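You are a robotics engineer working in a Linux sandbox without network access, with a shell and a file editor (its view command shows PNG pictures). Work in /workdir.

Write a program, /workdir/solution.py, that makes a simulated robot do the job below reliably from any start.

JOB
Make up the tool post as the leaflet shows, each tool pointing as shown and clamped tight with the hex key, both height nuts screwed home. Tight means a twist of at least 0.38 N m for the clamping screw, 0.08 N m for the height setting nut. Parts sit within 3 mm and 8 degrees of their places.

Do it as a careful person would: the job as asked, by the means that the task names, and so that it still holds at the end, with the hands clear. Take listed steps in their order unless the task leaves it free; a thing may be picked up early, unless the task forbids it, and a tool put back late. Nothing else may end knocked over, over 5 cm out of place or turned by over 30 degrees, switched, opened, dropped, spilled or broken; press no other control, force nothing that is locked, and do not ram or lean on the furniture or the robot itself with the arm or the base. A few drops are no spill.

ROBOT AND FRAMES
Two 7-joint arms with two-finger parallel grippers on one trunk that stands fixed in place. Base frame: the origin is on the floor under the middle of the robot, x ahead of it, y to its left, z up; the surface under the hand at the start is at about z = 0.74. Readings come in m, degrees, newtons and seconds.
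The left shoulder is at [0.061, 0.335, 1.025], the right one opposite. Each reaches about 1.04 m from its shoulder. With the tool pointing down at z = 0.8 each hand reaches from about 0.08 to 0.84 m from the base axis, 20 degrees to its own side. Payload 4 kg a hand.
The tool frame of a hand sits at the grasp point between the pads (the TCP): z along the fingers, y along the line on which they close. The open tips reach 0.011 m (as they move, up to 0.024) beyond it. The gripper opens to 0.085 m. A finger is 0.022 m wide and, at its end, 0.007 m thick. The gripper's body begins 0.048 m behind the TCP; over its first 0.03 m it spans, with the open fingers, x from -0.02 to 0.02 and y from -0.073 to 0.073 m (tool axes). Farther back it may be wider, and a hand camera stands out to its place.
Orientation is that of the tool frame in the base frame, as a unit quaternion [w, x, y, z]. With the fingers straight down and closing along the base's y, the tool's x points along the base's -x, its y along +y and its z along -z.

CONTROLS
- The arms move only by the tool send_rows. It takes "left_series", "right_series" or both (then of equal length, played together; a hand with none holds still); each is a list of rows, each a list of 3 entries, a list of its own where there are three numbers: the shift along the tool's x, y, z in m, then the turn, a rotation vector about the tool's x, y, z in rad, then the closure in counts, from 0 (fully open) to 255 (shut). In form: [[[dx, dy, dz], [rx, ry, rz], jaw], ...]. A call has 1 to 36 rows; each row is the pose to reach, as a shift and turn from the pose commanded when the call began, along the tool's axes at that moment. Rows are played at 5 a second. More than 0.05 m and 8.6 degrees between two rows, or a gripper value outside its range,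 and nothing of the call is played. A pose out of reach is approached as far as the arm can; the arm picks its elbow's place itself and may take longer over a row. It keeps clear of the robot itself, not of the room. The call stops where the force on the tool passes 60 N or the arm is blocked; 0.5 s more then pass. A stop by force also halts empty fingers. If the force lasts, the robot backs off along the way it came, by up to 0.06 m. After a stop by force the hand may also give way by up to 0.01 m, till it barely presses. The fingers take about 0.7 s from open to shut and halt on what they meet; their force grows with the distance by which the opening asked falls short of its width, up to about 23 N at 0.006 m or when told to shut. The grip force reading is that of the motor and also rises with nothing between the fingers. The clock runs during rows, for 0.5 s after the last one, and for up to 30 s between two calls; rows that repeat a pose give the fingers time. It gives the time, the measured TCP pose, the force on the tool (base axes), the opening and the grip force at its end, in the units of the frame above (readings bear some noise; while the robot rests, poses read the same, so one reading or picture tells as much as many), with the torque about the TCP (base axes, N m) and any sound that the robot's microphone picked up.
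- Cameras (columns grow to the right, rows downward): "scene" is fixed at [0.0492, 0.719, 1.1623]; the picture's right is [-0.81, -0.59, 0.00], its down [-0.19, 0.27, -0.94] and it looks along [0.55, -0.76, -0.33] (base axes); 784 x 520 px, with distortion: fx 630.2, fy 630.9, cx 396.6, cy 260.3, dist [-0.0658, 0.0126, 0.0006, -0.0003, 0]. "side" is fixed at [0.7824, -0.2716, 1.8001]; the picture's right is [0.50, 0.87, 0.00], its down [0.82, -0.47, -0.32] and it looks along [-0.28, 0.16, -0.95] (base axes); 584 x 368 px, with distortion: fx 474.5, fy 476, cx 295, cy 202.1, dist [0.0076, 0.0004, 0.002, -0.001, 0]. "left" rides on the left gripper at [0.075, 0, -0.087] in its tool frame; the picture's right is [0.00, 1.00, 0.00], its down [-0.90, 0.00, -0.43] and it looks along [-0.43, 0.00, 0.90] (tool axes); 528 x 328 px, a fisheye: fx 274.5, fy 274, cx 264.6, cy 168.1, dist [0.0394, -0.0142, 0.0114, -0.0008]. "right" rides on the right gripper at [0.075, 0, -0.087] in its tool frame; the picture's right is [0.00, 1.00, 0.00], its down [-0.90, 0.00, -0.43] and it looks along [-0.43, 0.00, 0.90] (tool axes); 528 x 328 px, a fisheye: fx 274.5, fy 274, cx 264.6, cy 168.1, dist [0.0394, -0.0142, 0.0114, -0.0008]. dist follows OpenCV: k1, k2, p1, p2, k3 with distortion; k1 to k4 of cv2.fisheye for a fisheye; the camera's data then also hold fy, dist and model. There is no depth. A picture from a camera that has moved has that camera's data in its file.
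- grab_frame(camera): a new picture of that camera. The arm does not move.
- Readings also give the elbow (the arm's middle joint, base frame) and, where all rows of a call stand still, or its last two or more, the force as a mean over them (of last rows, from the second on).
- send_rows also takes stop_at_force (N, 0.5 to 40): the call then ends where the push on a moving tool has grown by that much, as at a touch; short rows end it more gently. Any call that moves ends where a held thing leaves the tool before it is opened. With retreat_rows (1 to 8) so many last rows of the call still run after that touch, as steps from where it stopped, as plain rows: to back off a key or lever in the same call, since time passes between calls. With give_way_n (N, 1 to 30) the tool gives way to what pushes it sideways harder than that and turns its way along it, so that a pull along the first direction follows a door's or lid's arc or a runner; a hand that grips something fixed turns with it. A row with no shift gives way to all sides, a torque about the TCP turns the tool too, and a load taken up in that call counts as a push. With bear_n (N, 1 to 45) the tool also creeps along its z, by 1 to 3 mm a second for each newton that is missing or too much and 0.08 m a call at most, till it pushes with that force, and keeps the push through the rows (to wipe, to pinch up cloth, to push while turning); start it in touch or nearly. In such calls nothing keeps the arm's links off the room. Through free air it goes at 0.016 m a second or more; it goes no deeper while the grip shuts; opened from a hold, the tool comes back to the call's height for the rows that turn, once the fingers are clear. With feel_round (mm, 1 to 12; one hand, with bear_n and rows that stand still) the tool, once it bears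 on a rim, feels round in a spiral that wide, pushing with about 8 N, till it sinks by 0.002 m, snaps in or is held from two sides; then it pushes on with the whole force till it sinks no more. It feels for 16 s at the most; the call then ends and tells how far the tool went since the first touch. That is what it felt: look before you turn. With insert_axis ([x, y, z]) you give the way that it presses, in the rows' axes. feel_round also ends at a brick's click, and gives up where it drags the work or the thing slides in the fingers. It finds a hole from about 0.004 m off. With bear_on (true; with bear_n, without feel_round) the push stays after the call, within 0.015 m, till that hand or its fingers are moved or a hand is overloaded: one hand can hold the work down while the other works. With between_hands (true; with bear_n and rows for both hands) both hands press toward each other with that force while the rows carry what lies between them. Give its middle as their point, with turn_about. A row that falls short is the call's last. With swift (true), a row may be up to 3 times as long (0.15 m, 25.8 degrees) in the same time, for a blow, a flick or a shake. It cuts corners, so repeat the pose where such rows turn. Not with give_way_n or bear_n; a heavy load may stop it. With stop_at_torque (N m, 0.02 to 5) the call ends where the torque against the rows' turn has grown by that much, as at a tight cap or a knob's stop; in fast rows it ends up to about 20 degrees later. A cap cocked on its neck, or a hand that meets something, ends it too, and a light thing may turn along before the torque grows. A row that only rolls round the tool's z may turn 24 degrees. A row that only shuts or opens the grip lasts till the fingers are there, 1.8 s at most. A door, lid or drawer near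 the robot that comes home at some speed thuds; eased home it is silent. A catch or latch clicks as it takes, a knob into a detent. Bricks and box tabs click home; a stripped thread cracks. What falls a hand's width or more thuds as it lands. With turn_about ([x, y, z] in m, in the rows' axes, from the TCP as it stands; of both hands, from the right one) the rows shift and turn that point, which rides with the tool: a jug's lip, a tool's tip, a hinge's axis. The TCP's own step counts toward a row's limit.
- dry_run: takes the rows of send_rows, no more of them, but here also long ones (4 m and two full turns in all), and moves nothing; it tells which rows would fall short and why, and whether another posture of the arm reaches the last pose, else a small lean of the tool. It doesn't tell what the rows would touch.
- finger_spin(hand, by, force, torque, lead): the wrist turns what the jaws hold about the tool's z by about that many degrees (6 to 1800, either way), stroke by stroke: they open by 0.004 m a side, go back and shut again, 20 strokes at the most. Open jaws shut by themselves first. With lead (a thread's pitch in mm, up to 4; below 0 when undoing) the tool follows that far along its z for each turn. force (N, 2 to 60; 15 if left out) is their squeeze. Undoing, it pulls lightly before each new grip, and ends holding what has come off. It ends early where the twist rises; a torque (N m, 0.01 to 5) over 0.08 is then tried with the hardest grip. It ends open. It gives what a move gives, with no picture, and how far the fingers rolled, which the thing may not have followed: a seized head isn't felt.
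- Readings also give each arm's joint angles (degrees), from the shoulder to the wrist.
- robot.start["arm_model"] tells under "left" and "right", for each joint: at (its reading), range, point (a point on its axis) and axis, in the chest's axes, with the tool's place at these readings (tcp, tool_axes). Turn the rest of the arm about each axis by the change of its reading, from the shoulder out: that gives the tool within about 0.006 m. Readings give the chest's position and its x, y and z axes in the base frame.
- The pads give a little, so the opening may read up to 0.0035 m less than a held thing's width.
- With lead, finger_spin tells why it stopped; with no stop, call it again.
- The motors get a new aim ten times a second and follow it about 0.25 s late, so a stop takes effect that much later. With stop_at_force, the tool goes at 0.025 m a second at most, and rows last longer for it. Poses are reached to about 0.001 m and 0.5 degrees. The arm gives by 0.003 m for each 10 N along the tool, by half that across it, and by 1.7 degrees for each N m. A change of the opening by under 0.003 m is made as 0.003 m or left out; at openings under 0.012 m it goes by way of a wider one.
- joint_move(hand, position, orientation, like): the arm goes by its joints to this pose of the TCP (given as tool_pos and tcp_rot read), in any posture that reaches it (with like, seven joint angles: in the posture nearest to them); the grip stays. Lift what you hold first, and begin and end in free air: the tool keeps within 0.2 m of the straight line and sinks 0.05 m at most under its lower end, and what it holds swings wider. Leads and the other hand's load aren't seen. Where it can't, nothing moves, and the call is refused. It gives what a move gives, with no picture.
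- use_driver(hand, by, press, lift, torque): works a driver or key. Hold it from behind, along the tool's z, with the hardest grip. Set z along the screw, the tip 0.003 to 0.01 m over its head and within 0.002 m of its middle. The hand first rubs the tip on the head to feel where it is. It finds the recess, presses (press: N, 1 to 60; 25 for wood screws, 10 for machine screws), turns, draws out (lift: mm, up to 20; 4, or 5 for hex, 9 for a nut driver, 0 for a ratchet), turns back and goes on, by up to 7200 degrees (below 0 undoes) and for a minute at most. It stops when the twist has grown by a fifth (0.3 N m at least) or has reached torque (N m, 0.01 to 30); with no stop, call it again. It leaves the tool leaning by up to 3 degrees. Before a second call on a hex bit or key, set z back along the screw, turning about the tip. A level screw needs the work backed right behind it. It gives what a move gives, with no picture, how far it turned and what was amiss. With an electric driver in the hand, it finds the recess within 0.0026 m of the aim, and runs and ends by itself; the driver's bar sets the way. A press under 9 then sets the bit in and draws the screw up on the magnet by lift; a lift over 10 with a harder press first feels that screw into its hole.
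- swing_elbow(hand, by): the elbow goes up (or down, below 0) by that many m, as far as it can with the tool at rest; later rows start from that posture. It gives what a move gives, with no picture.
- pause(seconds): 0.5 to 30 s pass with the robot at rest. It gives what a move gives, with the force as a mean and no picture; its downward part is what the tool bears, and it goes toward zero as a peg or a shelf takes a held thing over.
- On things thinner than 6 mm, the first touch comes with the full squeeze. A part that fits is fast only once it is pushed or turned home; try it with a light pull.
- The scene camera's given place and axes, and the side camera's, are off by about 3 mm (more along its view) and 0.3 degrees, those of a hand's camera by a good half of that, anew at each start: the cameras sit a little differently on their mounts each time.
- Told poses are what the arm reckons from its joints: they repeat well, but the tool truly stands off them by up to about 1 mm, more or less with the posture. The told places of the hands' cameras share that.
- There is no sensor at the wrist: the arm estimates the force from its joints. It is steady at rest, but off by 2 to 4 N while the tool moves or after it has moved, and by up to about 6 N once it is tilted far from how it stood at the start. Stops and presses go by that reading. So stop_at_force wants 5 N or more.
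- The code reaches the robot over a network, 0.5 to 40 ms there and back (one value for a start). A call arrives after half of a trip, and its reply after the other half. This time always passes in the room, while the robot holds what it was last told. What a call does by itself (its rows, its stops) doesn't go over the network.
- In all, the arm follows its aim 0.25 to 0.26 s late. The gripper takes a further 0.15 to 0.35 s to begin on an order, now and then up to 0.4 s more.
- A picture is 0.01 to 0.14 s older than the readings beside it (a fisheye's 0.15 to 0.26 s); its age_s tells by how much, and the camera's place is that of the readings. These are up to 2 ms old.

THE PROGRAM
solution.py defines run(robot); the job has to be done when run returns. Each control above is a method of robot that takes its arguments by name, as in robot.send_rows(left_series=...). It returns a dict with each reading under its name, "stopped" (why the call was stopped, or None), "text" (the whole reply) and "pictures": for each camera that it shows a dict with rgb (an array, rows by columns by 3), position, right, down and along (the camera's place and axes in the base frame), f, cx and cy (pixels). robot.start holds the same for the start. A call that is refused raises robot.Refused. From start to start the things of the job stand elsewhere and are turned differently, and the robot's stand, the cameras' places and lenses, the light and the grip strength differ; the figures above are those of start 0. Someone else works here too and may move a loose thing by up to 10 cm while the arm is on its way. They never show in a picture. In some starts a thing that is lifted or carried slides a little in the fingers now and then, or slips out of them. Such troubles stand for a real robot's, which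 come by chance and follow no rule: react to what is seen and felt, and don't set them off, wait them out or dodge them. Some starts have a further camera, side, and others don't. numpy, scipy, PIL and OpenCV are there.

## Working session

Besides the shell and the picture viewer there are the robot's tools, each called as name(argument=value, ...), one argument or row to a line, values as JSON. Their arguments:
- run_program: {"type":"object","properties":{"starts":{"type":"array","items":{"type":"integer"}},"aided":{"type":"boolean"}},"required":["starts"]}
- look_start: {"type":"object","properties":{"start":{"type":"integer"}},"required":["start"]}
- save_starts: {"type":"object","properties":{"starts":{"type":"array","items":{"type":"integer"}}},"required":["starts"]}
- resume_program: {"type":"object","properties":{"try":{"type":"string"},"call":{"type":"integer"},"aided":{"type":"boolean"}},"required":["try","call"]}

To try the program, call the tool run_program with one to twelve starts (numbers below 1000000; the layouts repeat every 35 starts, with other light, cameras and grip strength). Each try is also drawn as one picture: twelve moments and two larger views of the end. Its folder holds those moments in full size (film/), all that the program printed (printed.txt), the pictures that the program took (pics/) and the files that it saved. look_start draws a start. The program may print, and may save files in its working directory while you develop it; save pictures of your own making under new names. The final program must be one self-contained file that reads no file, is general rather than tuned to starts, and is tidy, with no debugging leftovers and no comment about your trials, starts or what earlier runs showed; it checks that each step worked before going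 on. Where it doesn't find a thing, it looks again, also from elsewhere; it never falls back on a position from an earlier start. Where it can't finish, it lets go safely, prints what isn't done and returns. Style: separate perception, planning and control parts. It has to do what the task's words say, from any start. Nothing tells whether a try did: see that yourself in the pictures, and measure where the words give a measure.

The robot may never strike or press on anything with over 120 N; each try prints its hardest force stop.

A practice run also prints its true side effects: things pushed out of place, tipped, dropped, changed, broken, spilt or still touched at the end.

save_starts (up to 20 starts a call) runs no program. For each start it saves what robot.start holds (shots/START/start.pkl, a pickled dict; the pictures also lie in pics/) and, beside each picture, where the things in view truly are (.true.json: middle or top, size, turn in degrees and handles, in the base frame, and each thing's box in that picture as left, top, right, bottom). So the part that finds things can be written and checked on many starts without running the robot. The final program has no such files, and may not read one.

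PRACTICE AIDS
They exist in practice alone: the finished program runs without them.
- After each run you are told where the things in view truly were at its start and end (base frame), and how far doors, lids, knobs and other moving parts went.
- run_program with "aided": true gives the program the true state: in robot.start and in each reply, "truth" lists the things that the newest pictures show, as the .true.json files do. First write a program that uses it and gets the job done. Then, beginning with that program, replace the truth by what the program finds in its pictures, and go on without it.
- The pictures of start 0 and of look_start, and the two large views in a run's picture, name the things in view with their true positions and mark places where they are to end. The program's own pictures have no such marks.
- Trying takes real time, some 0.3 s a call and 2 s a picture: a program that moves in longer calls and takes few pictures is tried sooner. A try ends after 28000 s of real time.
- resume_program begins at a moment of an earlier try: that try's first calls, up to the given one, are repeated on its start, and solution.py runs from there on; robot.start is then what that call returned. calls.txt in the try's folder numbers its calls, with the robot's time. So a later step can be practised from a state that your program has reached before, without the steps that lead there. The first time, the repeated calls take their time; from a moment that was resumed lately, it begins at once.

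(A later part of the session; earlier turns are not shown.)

```bash
cd /workdir && cat src/00_head.py src/10_solids.py src/12_shapes.py
```

```text
"""Make up the quick-change tool post as its leaflet shows.

Sections: geometry, shapes of the things, perception, planning, control, and the job itself.
Lengths are in metres (the shape tables in millimetres), angles in degrees, poses are 4 x 4 matrices.
"""
import collections
import functools
import itertools
import math

import cv2
import numpy as np
from scipy import ndimage
from scipy.sparse import csgraph
from scipy.spatial import ConvexHull, cKDTree
from scipy.spatial.transform import Rotation

# ======================================================================================================
# Geometry
# ======================================================================================================

MM = 0.001
BENCH = 0.74
X, Y, Z = np.eye(3)


def unit(v):
    v = np.asarray(v, float)
    return v / (np.linalg.norm(v, axis=-1, keepdims=True) + 1e-12)


def spin(vector):
    """Rotation matrix of a rotation vector in radians."""
    return cv2.Rodrigues(np.array(vector, float))[0]


def rotvec(matrix):
    return Rotation.from_matrix(matrix).as_rotvec()


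def rot(axis, degrees):
    return spin(unit(axis) * math.radians(degrees))


def swing(a, b):
    """Rotation vector of the shortest turn from direction a to direction b."""
    c = np.cross(a, b)
    return unit(c) * math.atan2(np.linalg.norm(c), np.dot(a, b))


def angle(a, b):
    return math.degrees(math.acos(np.clip(unit(a) @ unit(b), -1, 1)))


def wrap(degrees):
    return (degrees + 180) % 360 - 180


def pose(position=(0, 0, 0), rotation=np.eye(3)):
    T = np.eye(4)
    T[:3, :3], T[:3, 3] = rotation, position
    return T


def inverse(T):
    return pose(-T[:3, :3].T @ T[:3, 3], T[:3, :3].T)


def apply(T, points):
    return np.asarray(points, float) @ T[:3, :3].T + T[:3, 3]


def shifted(T, shift):
    return pose(T[:3, 3] + shift, T[:3, :3])


def turned(T, rotation, about):
    """The pose T after a turn about a fixed point."""
    return pose(about + rotation @ (T[:3, 3] - about), rotation @ T[:3, :3])


def frame(z, y):
    """Rotation with the given z axis and a y axis as near to y as can be."""
    z = unit(z)
    x = unit(np.cross(y, z))
    return np.c_[x, np.cross(z, x), z]


def between(point, low, high):
    """Whether a point lies between two corners, as seen from above."""
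    return (low[:2] < point[:2]).all() and (point[:2] < high[:2]).all()


def heading(v):
    return math.degrees(math.atan2(v[1], v[0]))


def level(degrees):
    return rot(Z, degrees) @ X


# ======================================================================================================
# Shapes
# ======================================================================================================

class Solid:
    """A convex piece, given by its corners in millimetres."""

    def __init__(self, corners):
        self.corners = np.array(corners, float) * MM
        self.hull = ConvexHull(self.corners)
        _, first = np.unique(np.round(self.hull.equations, 5) + 0.0, axis=0, return_index=True)
        self.planes = self.hull.equations[first]

    def depth(self, points):
        """Signed distance, positive outside (a lower bound near the corners)."""
        return (points @ self.planes[:, :3].T + self.planes[:, 3]).max(-1)

    def edges(self, step):
        """Points on the edges, with their tangents."""
        points, tangents = [], []
        for i, corners in enumerate(self.hull.simplices):
            for k, j in enumerate(self.hull.neighbors[i]):
                if j > i and self.hull.equations[i, :3] @ self.hull.equations[j, :3] < 0.999:
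                    a, b = self.corners[np.delete(corners, k)]
                    n = max(1, round(np.linalg.norm(b - a) / step))
                    points.append(a + np.outer((np.arange(n) + 0.5) / n, b - a))
                    tangents.append(np.tile(unit(b - a), (n, 1)))
        return np.vstack(points), np.vstack(tangents)

    def skin(self, step):
        """Points spread over the surface."""
        points = []
        for a, b, c in self.corners[self.hull.simplices]:
            n = math.ceil(max(np.linalg.norm(b - a), np.linalg.norm(c - a), np.linalg.norm(c - b)) / step * 1.5)
            i, j = np.nonzero(np.add.outer(np.arange(n + 1), np.arange(n + 1)) <= n)
            points.append(a + np.outer(i / n, b - a) + np.outer(j / n, c - a))
        return np.vstack([self.corners, thin(np.vstack(points), step)])


class Round(Solid):
    """An upright cylinder."""

    def __init__(self, diameter, z0, z1, x=0.0, y=0.0):
        super().__init__([(*p, z) for p in polygon(16, diameter, x, y) for z in (z0, z1)])
        self.middle, self.radius, self.ends = np.array([x, y, 0]) * MM, diameter / 2 * MM, (z0 * MM, z1 * MM)

    def depth(self, points):
        radial = np.linalg.norm(points[..., :2] - self.middle[:2], axis=-1) - self.radius
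        return np.maximum(radial, np.maximum(self.ends[0] - points[..., 2], points[..., 2] - self.ends[1]))

    def edges(self, step):
        n = max(12, round(2 * math.pi * self.radius / step))
        out = np.array([level(360 * k / n) for k in range(n)])
        return (np.vstack([self.middle + out * self.radius + z * Z for z in self.ends]),
                np.tile(np.cross(Z, out), (2, 1)))

    def outline(self, eye, step):
        """Points on the two lines where the wall turns away from the eye."""
        to_eye = (eye - self.middle)[:2]
        reach = np.linalg.norm(to_eye)
        if reach < 1.5 * self.radius:
            return np.zeros((0, 3))
        n = max(1, round((self.ends[1] - self.ends[0]) / step))
        heights = self.ends[0] + (np.arange(n) + 0.5) / n * (self.ends[1] - self.ends[0])
        a = math.atan2(to_eye[1], to_eye[0]) + np.array([[-1], [1]]) * math.acos(self.radius / reach)
        return self.middle + np.stack(np.broadcast_arrays(self.radius * np.cos(a), self.radius * np.sin(a), heights),
                                      -1).reshape(-1, 3)


def thin(points, step):
    return points[np.unique(np.floor(points / step + 0.37).astype(int), axis=0, return_index=True)[1]]


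def polygon(n, diameter, x=0.0, y=0.0):
    return [(x + diameter / 2 * math.cos(2 * math.pi * k / n), y + diameter / 2 * math.sin(2 * math.pi * k / n))
            for k in range(n)]


def prism(outline, z0, z1):
    return Solid([(x, y, z) for x, y in outline for z in (z0, z1)])


def box(x0, x1, y0, y1, z0, z1):
    return Solid(list(itertools.product((x0, x1), (y0, y1), (z0, z1))))


def hexagon(across_flats, z0, z1):
    return prism(polygon(6, across_flats / math.cos(math.pi / 6)), z0, z1)


class Shape:
    """A thing made of convex pieces, less some holes, with the edges that a camera may see of it."""

    def __init__(self, name, solids, holes=(), step=1.5, skin_step=3.0, middle=None):
        self.name, self.solids, self.holes, self.step = name, solids, holes, step * MM
        self.planes = np.zeros((len(solids), max(len(s.planes) for s in solids), 4))
        for i, s in enumerate(solids):
            self.planes[i] = np.resize(s.planes, self.planes.shape[1:])
        self.corners = np.vstack([s.corners for s in solids])
        self.middle = (self.corners.min(0) + self.corners.max(0)) / 2 if middle is None else np.array(middle) * MM
        self.radius = np.linalg.norm(self.corners - self.middle, axis=1).max()
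        points, tangents = (np.vstack(v) for v in zip(*[s.edges(self.step) for s in [*solids, *holes]]))
        keep = np.flatnonzero(self._creased(points, tangents))
        keep = keep[np.unique(np.round(points[keep] / (0.6 * self.step)), axis=0, return_index=True)[1]]
        self.edge_points, self.edge_tangents = points[keep], tangents[keep]
        skin = np.vstack([s.skin(skin_step * MM) for s in solids])
        self.skin = skin[self.depth(skin) > -0.4 * MM]
        self.bulk = np.vstack([self.skin, *[(s.corners + 3 * s.corners.mean(0)) / 4 for s in solids]])

    def _creased(self, points, tangents):
        """Which points lie on a real edge, and not on the seam between two pieces."""
        u = unit(np.cross(tangents, [0.31, 0.53, 0.79]))
        a = np.linspace(0, 2 * math.pi, 24, endpoint=False)[:, None, None]
        ring = points + 0.3 * MM * (np.cos(a) * u + np.sin(a) * np.cross(tangents, u))
        filled = self.depth(ring) < 0
        for hole in self.holes:
            filled &= hole.depth(ring) > 0
        share = filled.mean(0)
        return (share > 0.05) & (share < 0.95) & (abs(share - 0.5) > 0.07)

    def depth(self, points):
        return np.min([s.depth(points) for s in self.solids], 0)

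    def hides(self, points, eye):
        """Which points this shape hides from the eye (all in the shape's frame)."""
        normals, offsets = self.planes[..., :3].astype(np.float32), self.planes[..., 3:].astype(np.float32)
        points = (points + 0.4 * MM * unit(eye - points)).astype(np.float32)
        slope = normals @ (eye.astype(np.float32) - points).T
        slope[slope == 0] = 1e-12
        t = -(normals @ points.T + offsets) / slope
        enter = (t * (slope < 0)).max(1).clip(0)
        leave = np.where(slope > 0, t, np.float32(1)).min(1).clip(None, 1)
        return (enter < leave).any(0)

    def edges(self, eye):
        """The edge points and their tangents that the eye sees (all in the shape's frame)."""
        walls = [s.outline(eye, self.step) for s in self.solids if isinstance(s, Round)]
        points = np.vstack([self.edge_points, *walls])
        tangents = np.vstack([self.edge_tangents, np.tile(Z, (len(points) - len(self.edge_points), 1))])
        seen = ~self.hides(points, eye)
        return points[seen], tangents[seen]


BOTH = (1, -1)
BLOCK_TOP, HOLDER_HEIGHT, BOARD_TOP = 76, 37.5, 9

# The block: x runs along the tools, the dovetails are at +y and -y, z = 0 is the bench.
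BLOCK = Shape('block', [
    prism([(a * x, b * y) for a in BOTH for b in BOTH for x, y in ((60, 80), (55, 85))], 0, 14),
    box(-37.7, 37.7, -69.8, 69.8, 14, 30), box(-41.9, 41.9, -41.9, 41.9, 30, BLOCK_TOP), hexagon(14.8, BLOCK_TOP, 83),
    *[prism([(-16.4, s * 41.9), (16.4, s * 41.9), (22.5, s * 50.9), (-22.5, s * 50.9)], 30, BLOCK_TOP) for s in BOTH]],
    [*[Round(15, 56, BLOCK_TOP, 0, s * 21) for s in BOTH],
     *[box(-8.3, 8.3, s * 30, s * 50.9, 45.7, 62.3) for s in BOTH]], step=3, skin_step=4)

ABOVE_BLOCK = Shape('above', [box(-45, 45, -78, 78, 0, 120)], step=50, skin_step=50)    # room for a part that has dropped there

# The holder: the groove is at -x, the slot for the tool at +x.
STUD_X, HOLE_X, HOLE_Y, SLOT_FLOOR = -4, 8.5, 26, 8.7
HOLDER = Shape('holder', [
    box(-8.4, 0, -42, 42, 0, HOLDER_HEIGHT), box(0, 17.5, -42, 42, 0, SLOT_FLOOR),
    box(0, 17.5, -42, 42, 23.7, HOLDER_HEIGHT), Round(7.3, HOLDER_HEIGHT, 55, STUD_X),
    *[prism([(-17.5, s * 17.6), (-8.4, s * 23.5), (-8.4, s * 42), (-17.5, s * 42)], 0, HOLDER_HEIGHT) for s in BOTH]],
    [Round(8.5, 30, HOLDER_HEIGHT, HOLE_X, s * HOLE_Y) for s in BOTH], step=2)

# The tool: its point is at +x, with the gold insert on top.
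TOOL = Shape('tool', [box(-54, 43.7, -5.9, 5.9, 0, 12), prism([(43.7, -5.9), (43.7, 5.9), (52.5, 0)], 0, 12),
                      prism([(43.7, -4.9), (43.7, 4.9), (54, 0)], 12, 13)], step=2, middle=(0, 0, 6))
TOOL_ENDS = Shape('ends', TOOL.solids, [box(-51.5, 36, -9, 9, -3, 16)], step=1.2, middle=(0, 0, 6))    # outside its holder
TOOL_TIPS = Shape('tips', TOOL.solids, [box(-50, 41, -9, 9, -3, 16)], step=1.2, middle=(0, 0, 6))
INSERT = np.array([(x, side * 0.45 * (54 - x), 13) for x in (45.5, 47.5, 49.5, 51.5) for side in (0, 1, -1)]) * MM
PLUNGER = Shape('plunger', [box(-9.9, 9.9, -7.9, 7.9, 0, 15.9)])
PLUNGER_FACE = np.array([(-9.9, y, z) for y in (-3, 0, 3) for z in (5, 8, 11)]) * MM
SPINDLE = Shape('spindle', [Round(13.9, 0.4, 28), Round(21.4, 28, 31.6), hexagon(13.9, 31.6, 43.7)])
SPINDLE_TOP = Shape('top', [hexagon(13.9, 43.5, 43.7)], step=0.8)
SCREW = Shape('screw', [Round(7, 0.3, 20), Round(12.7, 20, 28)], [Round(6.6, 24, 28)], step=1.2)
SCREW_TOP = Shape('top', [Round(12.9, 27.9, 28)], step=0.8)
NUT = Shape('nut', [Round(29.5, 0, 4), Round(15.3, 4, 19.2), Round(21.8, 19.2, 31)], [Round(9.4, 0, 31)])


def hex_bar(*stations):
    """Pieces of a hexagonal bar that lies in the x-z plane, through stations (x, z, its direction there)."""
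    rings = [[(x - r * math.sin(math.radians(a)), y, z + r * math.cos(math.radians(a))) for r, y in polygon(6, 6.9)]
             for x, z, a in stations]
    return [Solid(a + b) for a, b in zip(rings, rings[1:])]


# The hex key: the long arm runs up z from its tip, the short arm along +x.
KEY = Shape('key', hex_bar((0, 0, 90), (0, 82.3, 90), (1.3, 87, 60), (4.7, 90.4, 30), (9.4, 91.7, 0), (32.7, 91.7, 0)),
            step=2, skin_step=2.5, middle=(0, 0, 55))
KEY_LINE = np.array([*[(0, 0, z) for z in range(3, 84, 4)], (1.3, 0, 87), (4.7, 0, 90.4),
                     *[(x, 0, 91.7) for x in range(9, 32, 2)]]) * MM
REST = Shape('rest', [box(-65, 65, -35, 35, 0, 8), *[box(x - 4, x + 4, -30, 30, 8, 16) for x in (-42.3, 42.3)]],
             step=3, skin_step=4)

SOCKETS = ((-50, 24, 39, 15), (5, 16.5, 31, 8.4), (55, 16.5, 31, 8.4))    # y, diameter, top, bore
SOCKET_X, SOCKET_FLOOR = -25, 11


def board_shape(side):
    cradles = [box(x - 4, x + 4, side * (20 + y0), side * (20 + y1), z0, z1) for x in (30, 90)
               for y0, y1, z0, z1 in ((-11.3, 11.3, BOARD_TOP, 16), (-11.3, -6.5, 16, 19.5), (6.5, 11.3, 16, 19.5))]
    return Shape('board', [box(-115, 115, -85, 85, 0, BOARD_TOP), *cradles,
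                           *[Round(d, BOARD_TOP, top, SOCKET_X, side * y) for y, d, top, _ in SOCKETS]],
                 [Round(bore, BOARD_TOP, top, SOCKET_X, side * y) for y, _, top, bore in SOCKETS], step=3, skin_step=4)


BOARDS = {side: board_shape(side) for side in BOTH}
SLABS = (REST, *BOARDS.values())

# The leaflet stands on its lower edge and leans back, towards +x.
LEAFLET_UP = rot(Y, 32) @ Z
LEAFLET = Shape('leaflet', [Solid([up * LEAFLET_UP + y * Y + back * X
                                   for up in (0, 305) for y in (-215, 215) for back in (0, 1.5)])], step=6, skin_step=8,
                middle=(0, 0, 0))
LEAFLET_STAND = Shape('stand', [Solid([(x, y, z) for y in (-170, 170) for x, z in ((5, 0), (170, 0), (90, 130))])],
                      step=20, skin_step=8)


def tip_reach(width):
    """How far the finger tips stand beyond the TCP at an opening (both in millimetres)."""
    return math.sqrt(57.5 ** 2 - (width / 2 - 5.5) ** 2) - 33


def pad_solids(width):
    tip = tip_reach(width)
    return [box(-11, 11, s * width / 2, s * (width / 2 + 7), tip - 37.5, tip) for s in BOTH]


@functools.cache
def hand_shape(width):
    """The gripper, its camera and the wrist in the tool frame, at an opening in whole millimetres."""
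    h, tip = width / 2, tip_reach(width)
    backs = [box(-8, 8, s * (h + 7), s * (h + 13), tip - 37.5, tip - 6) for s in BOTH]
    links = [Solid([(a * x, s * y, z) for a in BOTH for x, y, z in (
        (15, h, tip - 36), (15, h + 15, tip - 34), (15, h + 36, tip - 39), (19, 69 + h / 7, -62),
        (20, 69 + h / 7, -92), (20, 6, -62), (20, 6, -92))]) for s in BOTH]
    return Shape('hand', [*pad_solids(width), *backs, *links, box(-20, 20, -40, 40, -104, -46), Round(80, -150, -102),
                          box(-58, -30, -22, 22, -121, -82), box(36, 97, -16, 16, -126, -82),
                          box(30, 82, -48, 48, -175, -142), Round(96, -350, -150)], step=50, skin_step=10)


@functools.cache
def finger_screen(width):
    """The fingers, a little enlarged, as they stand in their camera's way."""
    h, tip = width / 2, tip_reach(width)
    return Shape('fingers', [solid for s in BOTH for solid in (
        box(-12, 12, s * (h + 0.3), s * (h + 15), tip - 38, tip + 1),
        Solid([(a * x, s * y, z) for a in BOTH for x, y, z in (
            (16, h - 1, tip - 34), (16, h + 16, tip - 31), (17, h + 39, tip - 37), (21, 78, -62), (21, 5, -62))]))],
        step=50, skin_step=50)
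```

```bash
cd /workdir && cat src/20_view.py src/25_coarse.py src/27_relief.py
```

```text
# ======================================================================================================
# Perception
# ======================================================================================================

class Body:
    """A shape at a pose."""

    def __init__(self, shape, T):
        self.shape, self.T = shape, T

    @property
    def middle(self):
        return apply(self.T, self.shape.middle)

    def depth(self, points):
        return self.shape.depth(apply(inverse(self.T), points))

    def hides(self, points, eye):
        back = inverse(self.T)
        return self.shape.hides(apply(back, points), apply(back, eye))


class View:
    """One picture with its camera. `mount` corrects the told pose of the camera, in the camera's own frame."""

    def __init__(self, picture, mount=np.eye(4), screens=()):
        self.rgb = np.asarray(picture['rgb'])
        self.size = np.array(self.rgb.shape[1::-1])
        self.told = pose(picture['position'], frame(picture['along'], picture['down']))
        self.T = self.told @ mount
        self.focal = np.array([picture['f'], picture.get('fy', picture['f'])], float)
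        self.centre = np.array([picture['cx'], picture['cy']], float)
        self.dist = np.array(picture.get('dist', np.zeros(5)), float)
        self.fisheye = picture.get('model') == 'fisheye'
        self.screens = list(screens)
        self.fresh = np.ones(self.rgb.shape[:2], np.uint8)       # 0 where an edge belongs to something known
        self.smooth = cv2.GaussianBlur(self.rgb.astype(np.float32), (0, 0), 0.7)
        grain = np.linalg.norm(np.diff(self.smooth, axis=1), axis=2) / np.sqrt(self.smooth[:, 1:].mean(2) + 20)
        self.faint = max(2.0 * float(np.median(grain)), 0.2)     # the contrast at which an edge counts half

    @property
    def eye(self):
        return self.T[:3, 3]

    def project(self, points):
        c = (np.asarray(points, float) - self.eye) @ self.T[:3, :3]
        k = self.dist
        if self.fisheye:
            r = np.hypot(c[..., 0], c[..., 1]) + 1e-12
            t = np.minimum(np.arctan2(r, c[..., 2]), 1.5)
            t2 = t * t
            xy = c[..., :2] * (t * (1 + t2 * (k[0] + t2 * (k[1] + t2 * (k[2] + t2 * k[3])))) / r)[..., None]
        else:
            depth = np.maximum(c[..., 2], 1e-3)
            x, y = np.clip(c[..., 0] / depth, -1.3, 1.3), np.clip(c[..., 1] / depth, -1.3, 1.3)
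            r2 = x * x + y * y
            g = 1 + r2 * (k[0] + r2 * (k[1] + r2 * k[4]))
            xy = np.stack([x * g + 2 * k[2] * x * y + k[3] * (r2 + 2 * x * x),
                           y * g + k[2] * (r2 + 2 * y * y) + 2 * k[3] * x * y], -1)
        return xy * self.focal + self.centre

    def linearise(self, points):
        """Pixels of the points, and their change with a move of the points (... x 2 x 3)."""
        pixels = self.project(points)
        moved = self.project(np.asarray(points)[..., None, :] + 1e-5 * np.eye(3))
        return pixels, np.swapaxes(moved - pixels[..., None, :], -1, -2) / 1e-5

    def contains(self, pixels, margin=4):
        return ((pixels > margin) & (pixels < self.size - 1 - margin)).all(-1)

    def tint(self):
        """Brightness and warmth of each pixel, as logarithms, with the grey bench at zero."""
        logs = np.log(self.smooth + 5)
        tint = np.dstack([logs.mean(2), logs[..., 0] - logs[..., 2]])
        upper = tint[:int(0.65 * len(tint)):3, ::3].reshape(-1, 2)
        upper = upper[upper[:, 0] > np.median(upper[:, 0]) - 0.6]
        return tint - np.median(upper[abs(upper[:, 1] - np.percentile(upper[:, 1], 30)) < 0.12], 0).astype(np.float32)

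    def warm_spots(self):
        """By how much small spots are warmer than what lies round them."""
        return cv2.dilate(cv2.morphologyEx(self.tint[..., 1], cv2.MORPH_TOPHAT, np.ones((17, 17))), np.ones((2, 2)))

    def sample(self, image, pixels):
        p = np.asarray(pixels, np.float32)
        return cv2.remap(image, p[..., 0], p[..., 1], cv2.INTER_LINEAR, borderMode=cv2.BORDER_REPLICATE)

    def discount(self, bodies, areas=(), tops=()):
        """Mark known bodies and areas, given by their corners, as telling nothing new.

        Of flat slabs, and of the shapes whose `tops` are to be searched, only the edges are marked. The bars of the key's
        rest stay unmarked until the key is known, as it may lie on them.
        """
        self.fresh[:] = 1
        rims = [(corners, True) for corners in areas]
        for body in bodies:
            if body.shape in tops:
                for pixel in Trace(body, self, 1).pixels.round().astype(int).tolist():
                    cv2.circle(self.fresh, pixel, 3, 0, -1)
                continue
            slab = body.shape in SLABS
            if slab:
                corners = apply(body.T, body.shape.solids[0].corners)
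                rims += [(corners[face], False) for face in ([0, 2, 6, 4], [1, 3, 7, 5])]
            bearing = body.shape is REST and not any(other.shape is KEY for other in bodies)
            if not bearing and self.contains(self.project(body.middle), -150):
                for solid in body.shape.solids[slab:]:
                    outline = cv2.convexHull(self.project(apply(body.T, solid.corners)).astype(np.float32), returnPoints=False)
                    rims.append((apply(body.T, solid.corners[outline[:, 0]]), True))
        for corners, filled in rims:
            rim = np.linspace(corners, np.roll(corners, -1, 0), 40, axis=1).reshape(-1, 3)
            pixels = [np.round(self.project(rim) * 16).astype(np.int32)]
            cv2.polylines(self.fresh, pixels, True, 0, 4, shift=4)
            if filled:
                cv2.fillPoly(self.fresh, pixels, 0, shift=4)

    def hidden(self, points, others=()):
        """Which points the hand or other things hide."""
        hidden, rays = np.zeros(len(points), bool), unit(points - self.eye)
        for body in [*self.screens, *others]:
            near = np.flatnonzero(~hidden & (np.linalg.norm(np.cross(rays, body.middle - self.eye), axis=1) < body.shape.radius))
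            for first in range(0, len(near), 5000):
                hidden[near[first:first + 5000]] = body.hides(points[near[first:first + 5000]], self.eye)
        return hidden


class Trace:
    """The visible edges of a body in one view, and the picture's edges found across each of their points."""

    def __init__(self, body, view, reach, others=()):
        points, tangents = body.shape.edges(apply(inverse(body.T), view.eye))
        points, tangents = apply(body.T, points), tangents @ body.T[:3, :3].T
        pixels, slopes = view.linearise(points)
        along = np.einsum('nij,nj->ni', slopes, tangents)
        length = np.linalg.norm(along, axis=1) * body.shape.step
        keep = view.contains(pixels) & (length > 0.2 * body.shape.step * np.linalg.norm(slopes[:, 0], axis=1))
        keep[keep] = ~view.hidden(points[keep], others)
        self.points, self.pixels, self.length = points[keep], pixels[keep], length[keep]
        along = unit(along[keep])
        self.normals = np.c_[-along[:, 1], along[:, 0]]
        self.slopes = np.einsum('ni,nij->nj', self.normals, slopes[keep])
        self.offsets, self.strengths = np.zeros((2, len(self.points), 3))
        if len(self.points):
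            self._search(view, along, reach)

    def _search(self, view, along, reach):
        steps = np.arange(-math.ceil(reach) - 1.5, math.ceil(reach) + 2, 0.5)
        line = self.pixels[:, None] + steps[:, None] * self.normals[:, None]
        before, at, after = (view.sample(view.smooth, line + k * along[:, None]) for k in (-1.2, 0, 1.2))
        profile = (before + at + after) / 3
        across = np.linalg.norm(profile[:, 2:] - profile[:, :-2], axis=2)
        lengthwise = np.linalg.norm(after - before, axis=2)[:, 1:-1] / 2.4
        contrast = (across - lengthwise) / np.sqrt(profile[:, 1:-1].mean(2) + 20)
        a, b, c = across[:, :-2], across[:, 1:-1], across[:, 2:]
        peaks = np.where((b >= a) & (b > c), contrast[:, 1:-1].clip(0), 0)
        places = steps[2:-2] + 0.25 * (a - c) / np.minimum(a - 2 * b + c, -1e-6)
        best = np.argsort(-peaks, axis=1)[:, :3]
        strength = np.take_along_axis(peaks, best, 1)
        self.offsets = np.take_along_axis(places, best, 1).clip(-50, 50)
        self.strengths = strength ** 2 / (strength ** 2 + view.faint ** 2)

    def pull(self, moved, sigma):
        """For points that have moved so far across their edges: where the picture wants each, and how firmly."""
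        share = self.strengths * np.exp(-0.5 * ((self.offsets - moved[:, None]) / sigma) ** 2)
        total = share.sum(1)
        return (share * self.offsets).sum(1) / (total + 1e-9), total / (total + 0.25) * np.minimum(self.length, 3) / 3

    def match(self, sigma=0.7):
        """How well each point sits on an edge of the picture, from 0 to 1."""
        return (self.strengths * np.exp(-0.5 * (self.offsets / sigma) ** 2)).max(1)


class Freedom:
    """Up to six unknowns of a fit: a shift and a turn along the axes of the frame `where`, with their spreads."""

    def __init__(self, where, shift_mm, turn_degrees):
        self.where = where
        self.spread = np.r_[np.broadcast_to(shift_mm, 3) * MM, np.radians(np.broadcast_to(turn_degrees, 3))] + 1e-7
        self.value = np.zeros(6)

    @property
    def local(self):
        return pose(self.value[:3], spin(self.value[3:]))

    def motion(self, where=None):
        where = self.where if where is None else where
        return where @ self.local @ inverse(where)

    def slopes(self, trace, where):
        arm = trace.points - apply(where, self.value[:3])
        return np.c_[trace.slopes @ where[:3, :3], np.cross(arm, trace.slopes) @ where[:3, :3]]


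class Link:
    """A body seen in a view, with the freedoms that move the body and those that move the camera on its mount."""

    def __init__(self, body, view, body_moves=(), camera_moves=(), others=()):
        self.body, self.view, self.others = body, view, others
        self.body_moves, self.camera_moves = body_moves, camera_moves
        self.body_start, self.view_start = body.T, view.T

    def update(self):
        self.body.T, self.view.T = self.body_start, self.view_start
        for freedom in self.body_moves:
            self.body.T = freedom.motion() @ self.body.T
        for freedom in self.camera_moves:
            self.view.T = freedom.motion(self.frame_of(freedom)) @ self.view.T

    def frame_of(self, freedom):
        return self.view_start if freedom.where is None else freedom.where


EDGE_NOISE = 0.6    # pixels


def adjust(links, reaches=(5, 3, 2, 1.5)):
    """Move bodies and cameras until the edges of the shapes lie on those in the pictures. Gives the covariance."""
    freedoms = list({id(f): f for link in links for f in [*link.body_moves, *link.camera_moves]}.values())
    column = {id(f): slice(6 * i, 6 * i + 6) for i, f in enumerate(freedoms)}
    spread = np.concatenate([f.spread for f in freedoms])
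    for reach in reaches:
        traces, rows = [], []
        for link in links:
            trace = Trace(link.body, link.view, reach, link.others)
            J = np.zeros((len(trace.points), len(spread)))
            for f in link.body_moves:
                J[:, column[id(f)]] += f.slopes(trace, f.where)
            for f in link.camera_moves:
                J[:, column[id(f)]] -= f.slopes(trace, link.frame_of(f))
            traces.append(trace)
            rows.append(J * spread)
        start = np.concatenate([f.value for f in freedoms]) / spread
        step = np.zeros(len(spread))
        for sigma in np.geomspace(reach * 0.6, max(reach * 0.3, 0.6), 5):
            H, g = np.eye(len(spread)), -start
            for trace, J in zip(traces, rows):
                target, weight = trace.pull(J @ step, sigma)
                weighted = J.T * weight / max(sigma, EDGE_NOISE) ** 2
                H, g = H + weighted @ J, g + weighted @ target
            step = np.linalg.solve(H, g)
        for f in freedoms:
            f.value = f.value + (step * spread)[column[id(f)]]
        for link in links:
            link.update()
    return np.linalg.inv(H) * np.outer(spread, spread)


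def grid_points(x_range, y_range, cell, height):
    xs, ys = np.arange(*x_range, cell), np.arange(*y_range, cell)
    return np.stack(np.broadcast_arrays(xs[:, None], ys[None, :], height), -1)


def spot_block(views, bench):
    """Where the blue foot plate is, to a centimetre or two; None if no view shows it."""
    cell = 0.005
    points = grid_points((0.3, 0.95), (-0.5, 0.5), cell, bench + 0.014)
    votes = np.zeros(points.shape[:2], np.float32)
    for view in views:
        pixels = view.project(points)
        seen = view.contains(pixels)
        colour = view.sample(view.smooth, pixels)
        blueness = np.log((colour[..., 2] + 10) / (colour[..., 0] + 10))
        if seen.any():
            votes += seen * (blueness - np.median(blueness[seen]) > 0.4)
    share = cv2.blur(votes.clip(0, 2), (round(0.17 / cell), round(0.12 / cell)))
    if share.max() < 0.15:
        return None
    return points[share > 0.9 * share.max()].mean(0) - 0.014 * Z




class Relief:
    """What several views from above tell together, on a grid over the bench.

    `edges` holds for each storey the level edges on which the views agree (directions as double angles), `tint` their
    mean tint, and `busy` how much they disagree at the height of the bench and the boards: there something stands.
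    """

    CELL, STOREY, SPAN = 1.25 * MM, 3 * MM, 260
    ONE = 2048    # to save memory, the grids hold whole numbers, of which so many make one

    def __init__(self, views, bench, low, high, storeys=29):
        self.bench, self.origin = bench, np.array([low[0], low[1], bench])
        size = np.ceil((np.array(high[:2]) - low[:2]) / self.CELL).astype(int)
        self.edges = np.zeros((storeys, *size, 2), np.int16)
        self.tint = np.zeros((storeys, *(size + 1) // 2, 2), np.int16)    # on every other cell
        self.busy = self._gather([view for view in views if view.eye[2] > bench + 0.13])
        self.soft = np.empty_like(self.edges)
        for soft, edges in zip(self.soft, self.edges):
            soft[:] = cv2.GaussianBlur(edges, (0, 0), 1.0)

    def _gather(self, views):
        """Fill the grids with the means over the views; gives how much the views disagree."""
        weights = np.full(self.edges.shape[:3], round(0.05 * self.ONE), np.int16)
        moments = {floor: np.zeros((*weights.shape[1:], 4), np.float32) for floor in (0, round(BOARD_TOP * MM / self.STOREY))}
        for view in views:
            *sheets, detail = self._from_above(view)
            for total, sheet, stride in zip((self.edges, self.tint, weights), sheets, (1, 2, 1)):
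                sheet = np.round(sheet * self.ONE).astype(np.int16)
                for storey, layer in enumerate(total):
                    self._add(layer, sheet, view, storey, stride)
            for storey, total in moments.items():
                self._add(total, detail, view, storey)
        for edges, tint, weight in zip(self.edges, self.tint, weights[..., None]):
            edges[:], tint[:] = np.round(edges * (self.ONE / weight)), np.round(tint * (self.ONE / weight[::2, ::2]))
        spreads = [cv2.blur((second - first ** 2 / (w + 1e-6)) / (w - ww / (w + 1e-6) + 0.05), (9, 9))
                   for w, first, second, ww in (np.moveaxis(m, -1, 0) for m in moments.values())]
        return np.sqrt(np.minimum(*spreads).clip(0))

    def _add(self, total, sheet, view, storey, stride=1):
        scale = (view.eye[2] - self.bench - storey * self.STOREY) / self.SPAN / self.CELL / stride
        offset = (view.eye - self.origin)[:2] / self.CELL / stride - scale * self.SPAN
        (x0, y0), (x1, y1) = np.clip([offset, offset + 2 * scale * self.SPAN], 0, total.shape[:2]).astype(int)
        if x1 > x0 and y1 > y0:
            matrix = np.array([[scale, 0, offset[1] - y0], [0, scale, offset[0] - x0]])
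            total[x0:x1, y0:y1] += cv2.warpAffine(sheet, matrix, (y1 - y0, x1 - x0))

    def _from_above(self, view):
        """The picture as if taken straight down, as weighted edges, weighted tint, the weight, and fine detail."""
        rays = grid_points(*[(-self.SPAN, self.SPAN + 1)] * 2, 1, -self.SPAN).astype(np.float32) / self.SPAN
        height = view.eye[2] - self.bench
        pixels = np.vstack([view.project(view.eye + height * strip).astype(np.float32) for strip in np.array_split(rays, 10)])
        some = view.eye + height * rays[5::10, 5::10]
        covered = view.hidden(some.reshape(-1, 3)).reshape(some.shape[:2]).astype(np.uint8)
        free = view.contains(pixels) & (cv2.resize(cv2.dilate(covered, np.ones((3, 3))), pixels.shape[:2]) == 0)
        flat, tint = view.sample(view.smooth, pixels), view.sample(view.tint, pixels)
        fresh = free * view.sample(view.fresh.astype(np.float32), pixels)
        gx, gy = (cv2.Sobel(flat, cv2.CV_32F, *order, scale=0.25) for order in ((0, 1), (1, 0)))
        double = ((gy ** 2 - gx ** 2).sum(2) - 2j * (gx * gy).sum(2)) / (flat.mean(2) + 20)
        peak = cv2.dilate(abs(double), np.ones((5, 5)))
        double *= fresh * abs(double) / (peak + 1e-6) / (peak + 8 * view.faint ** 2)
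        steep = (-unit(rays)[..., 2] ** 3).astype(np.float32)
        weight = free * steep ** 2
        lines = np.dstack([double.real, double.imag]) * weight[..., None]
        lines = cv2.GaussianBlur(lines, (0, 0), 0.8) - cv2.GaussianBlur(lines, (0, 0), 3)    # soft shadows drop out
        shades = cv2.GaussianBlur(tint * weight[..., None], (0, 0), 1.3)
        fresh = cv2.erode(fresh, np.ones((3, 3)))
        fine, broad = (cv2.GaussianBlur(tint[..., 0] * fresh, (0, 0), s) / (cv2.GaussianBlur(fresh, (0, 0), s) + 1e-4)
                       for s in (1.0, 4.5))
        detail, w = fine - broad, fresh * steep
        return lines, shades, weight, np.dstack([w, w * detail, w * detail ** 2, w * w])

    def cells(self, heights, tints, busy, reach=7):
        """Points of the bench above which there is such a tint at one of the heights, and something stands near."""
        storeys = [round(height * MM / self.STOREY) for height in heights]
        fits = np.any([in_range(self.tint[storey] / self.ONE, tints) for storey in storeys if storey < len(self.tint)], 0)
        index = 2 * np.argwhere(fits & (cv2.dilate(self.busy, np.ones((reach, reach))) > busy)[::2, ::2])
        return self.origin + np.c_[index * self.CELL, np.zeros(len(index))]

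    def busy_at(self, cells):
        return self.busy.take(self._steps(cells - self.origin))

    def front_edge(self, before):
        """The x of the bench's front edge: the longest line across the grid before that x."""
        lines = self.edges[0, :round((before - self.origin[0]) / self.CELL), :, 0].mean(1)
        return self.origin[0] + self.CELL * np.argmin(lines)

    def _steps(self, points):
        nx, ny = self.busy.shape
        return np.round(points / [self.CELL, self.CELL, self.STOREY]).astype(int) @ [ny, 1, nx * ny]

    def _read(self, field, index):
        return field.reshape(-1, 2).take(index, 0, mode='clip').astype(np.float32).view(np.complex64)[..., 0]

    def scan(self, sketch, T, cells):
        """The score of a sketch, at the pose T moved to each of the cells."""
        points, directions = sketch.at(T)
        index = self._steps(cells - self.origin)[:, None] + self._steps(points)
        return (self._read(self.soft, index) @ directions).real / self.ONE

    def climb(self, sketch, T, shift_mm, turn_degrees):
        """The best pose near T, by an ever narrower random search, and its score."""
        random = np.random.default_rng(0)
        for width in np.geomspace(1, 0.15, 6):
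            draws = random.normal(size=(160, 6)) * width * np.r_[np.array(shift_mm) * MM, np.radians(turn_degrees)]
            draws[0] = 0
            middle = apply(T, sketch.middle)
            poses = np.tile(T, (len(draws), 1, 1))
            poses[:, :3, :3] = Rotation.from_rotvec(draws[:, 3:]).as_matrix() @ T[:3, :3]
            poses[:, :3, 3] = middle + draws[:, :3] - poses[:, :3, :3] @ sketch.middle
            points, directions = sketch.at(poses)
            points[..., 2] = points[..., 2].clip(self.bench)
            field = self.soft if width > 0.4 else self.edges
            scores = (self._read(field, self._steps(points - self.origin)) * directions).sum(1).real / self.ONE
            T = poses[scores.argmax()]
        return T, scores.max()


def in_range(tint, tints):
    (darkest, brightest), (coldest, warmest) = tints
    return (darkest < tint[..., 0]) & (tint[..., 0] < brightest) & (coldest < tint[..., 1]) & (tint[..., 1] < warmest)


class Sketch:
    """The level edges of a shape as they are seen from above, in one of the ways it can lie."""

    def __init__(self, shape, rotation, most=90, below=np.inf):
        eyes = [(Z + lean * level(a)) @ rotation + shape.middle for a, lean in ((0, 0), *((a, 0.3) for a in (45, 135, 225, 315)))]
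        walls = []
        for solid in (s for s in shape.solids if isinstance(s, Round)):
            outline = solid.outline(eyes[0], shape.step)
            inward = (solid.middle - outline) * [1, 1, 0]
            walls += [outline, outline + 0.6 * inward + 0.92 * solid.radius * unit(rotation[2] * [1, 1, 0])]    # the gleam
        points = np.vstack([shape.edge_points, *walls])
        tangents = np.vstack([shape.edge_tangents, np.tile(Z, (len(points) - len(shape.edge_points), 1))])
        weights = np.mean([~shape.hides(points, eye) for eye in eyes], 0) * (1 - (tangents @ rotation[2]) ** 2)
        keep = np.flatnonzero((weights > 0.25) & (points @ rotation[2] < below))
        keep = keep[np.linspace(0, len(keep) - 1, min(most, len(keep))).astype(int)]
        self.points, self.tangents, self.weights = points[keep], tangents[keep], weights[keep] / weights[keep].sum()
        self.middle = shape.middle

    def at(self, T):
        back = np.swapaxes(T[..., :3, :3], -1, -2)
        tangents = self.tangents @ back
        doubles = np.exp(-2j * np.arctan2(tangents[..., 1], tangents[..., 0])) * self.weights
        return self.points @ back + T[..., None, :3, 3], doubles.astype(np.complex64)


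def resting(shape, rotation, floor):
    """The pose of a shape so turned, with its middle over the origin and its lowest corner at the floor."""
    return pose(np.r_[-(rotation @ shape.middle)[:2], floor - (shape.corners @ rotation[2]).min()], rotation)


class Stance:
    """A way to lie, up to the yaw: flat on one of some floors, or leaning at about such a slant."""

    def __init__(self, pitch=0, roll=0, period=360, floors=(0, BOARD_TOP), leaning=False):
        self.rotation, self.period = rot(Y, pitch) @ rot(X, roll), period
        self.floors, self.leaning = np.array(floors) * MM, leaning
        self.shift_mm, self.turn_degrees = ((2, 2, 2), (6, 6, 4)) if leaning else ((2, 2, 0.4), (0.5, 0.5, 4))


@functools.cache
def sketch_of(shape, stance):
    return Sketch(shape, stance.rotation, below=0.08 if shape is LEAFLET else np.inf)


def search(relief, shape, stance, cells, most, yaws=range(360), possible=lambda T: True):
    """The likeliest poses of a shape in a stance above the cells, with their scores."""
    sketch = sketch_of(shape, stance)
    size = np.linalg.norm((sketch.points - shape.middle) @ stance.rotation[:2].T, axis=1).max()
    yaws = yaws[:stance.period:max(1, round(math.degrees(3.5 * MM / size)))]
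    found = []
    for floor in stance.floors:
        poses = [resting(shape, rot(Z, yaw) @ stance.rotation, floor) for yaw in yaws]
        scores = np.array([relief.scan(sketch, T, cells) for T in poses])
        for _ in range(most):
            i, k = np.unravel_index(scores.argmax(), scores.shape)
            if scores[i, k] > 0.015:
                T, score = relief.climb(sketch, shifted(poses[i], cells[k]), stance.shift_mm, stance.turn_degrees)
                found += [(T, score)] * bool(possible(T))
            scores[np.ix_(abs(wrap(np.array(yaws) - yaws[i])) < 40, np.linalg.norm(cells - cells[k], axis=1) < 0.0035)] = 0
    return sorted(found, key=lambda item: -item[1])[:most]
```

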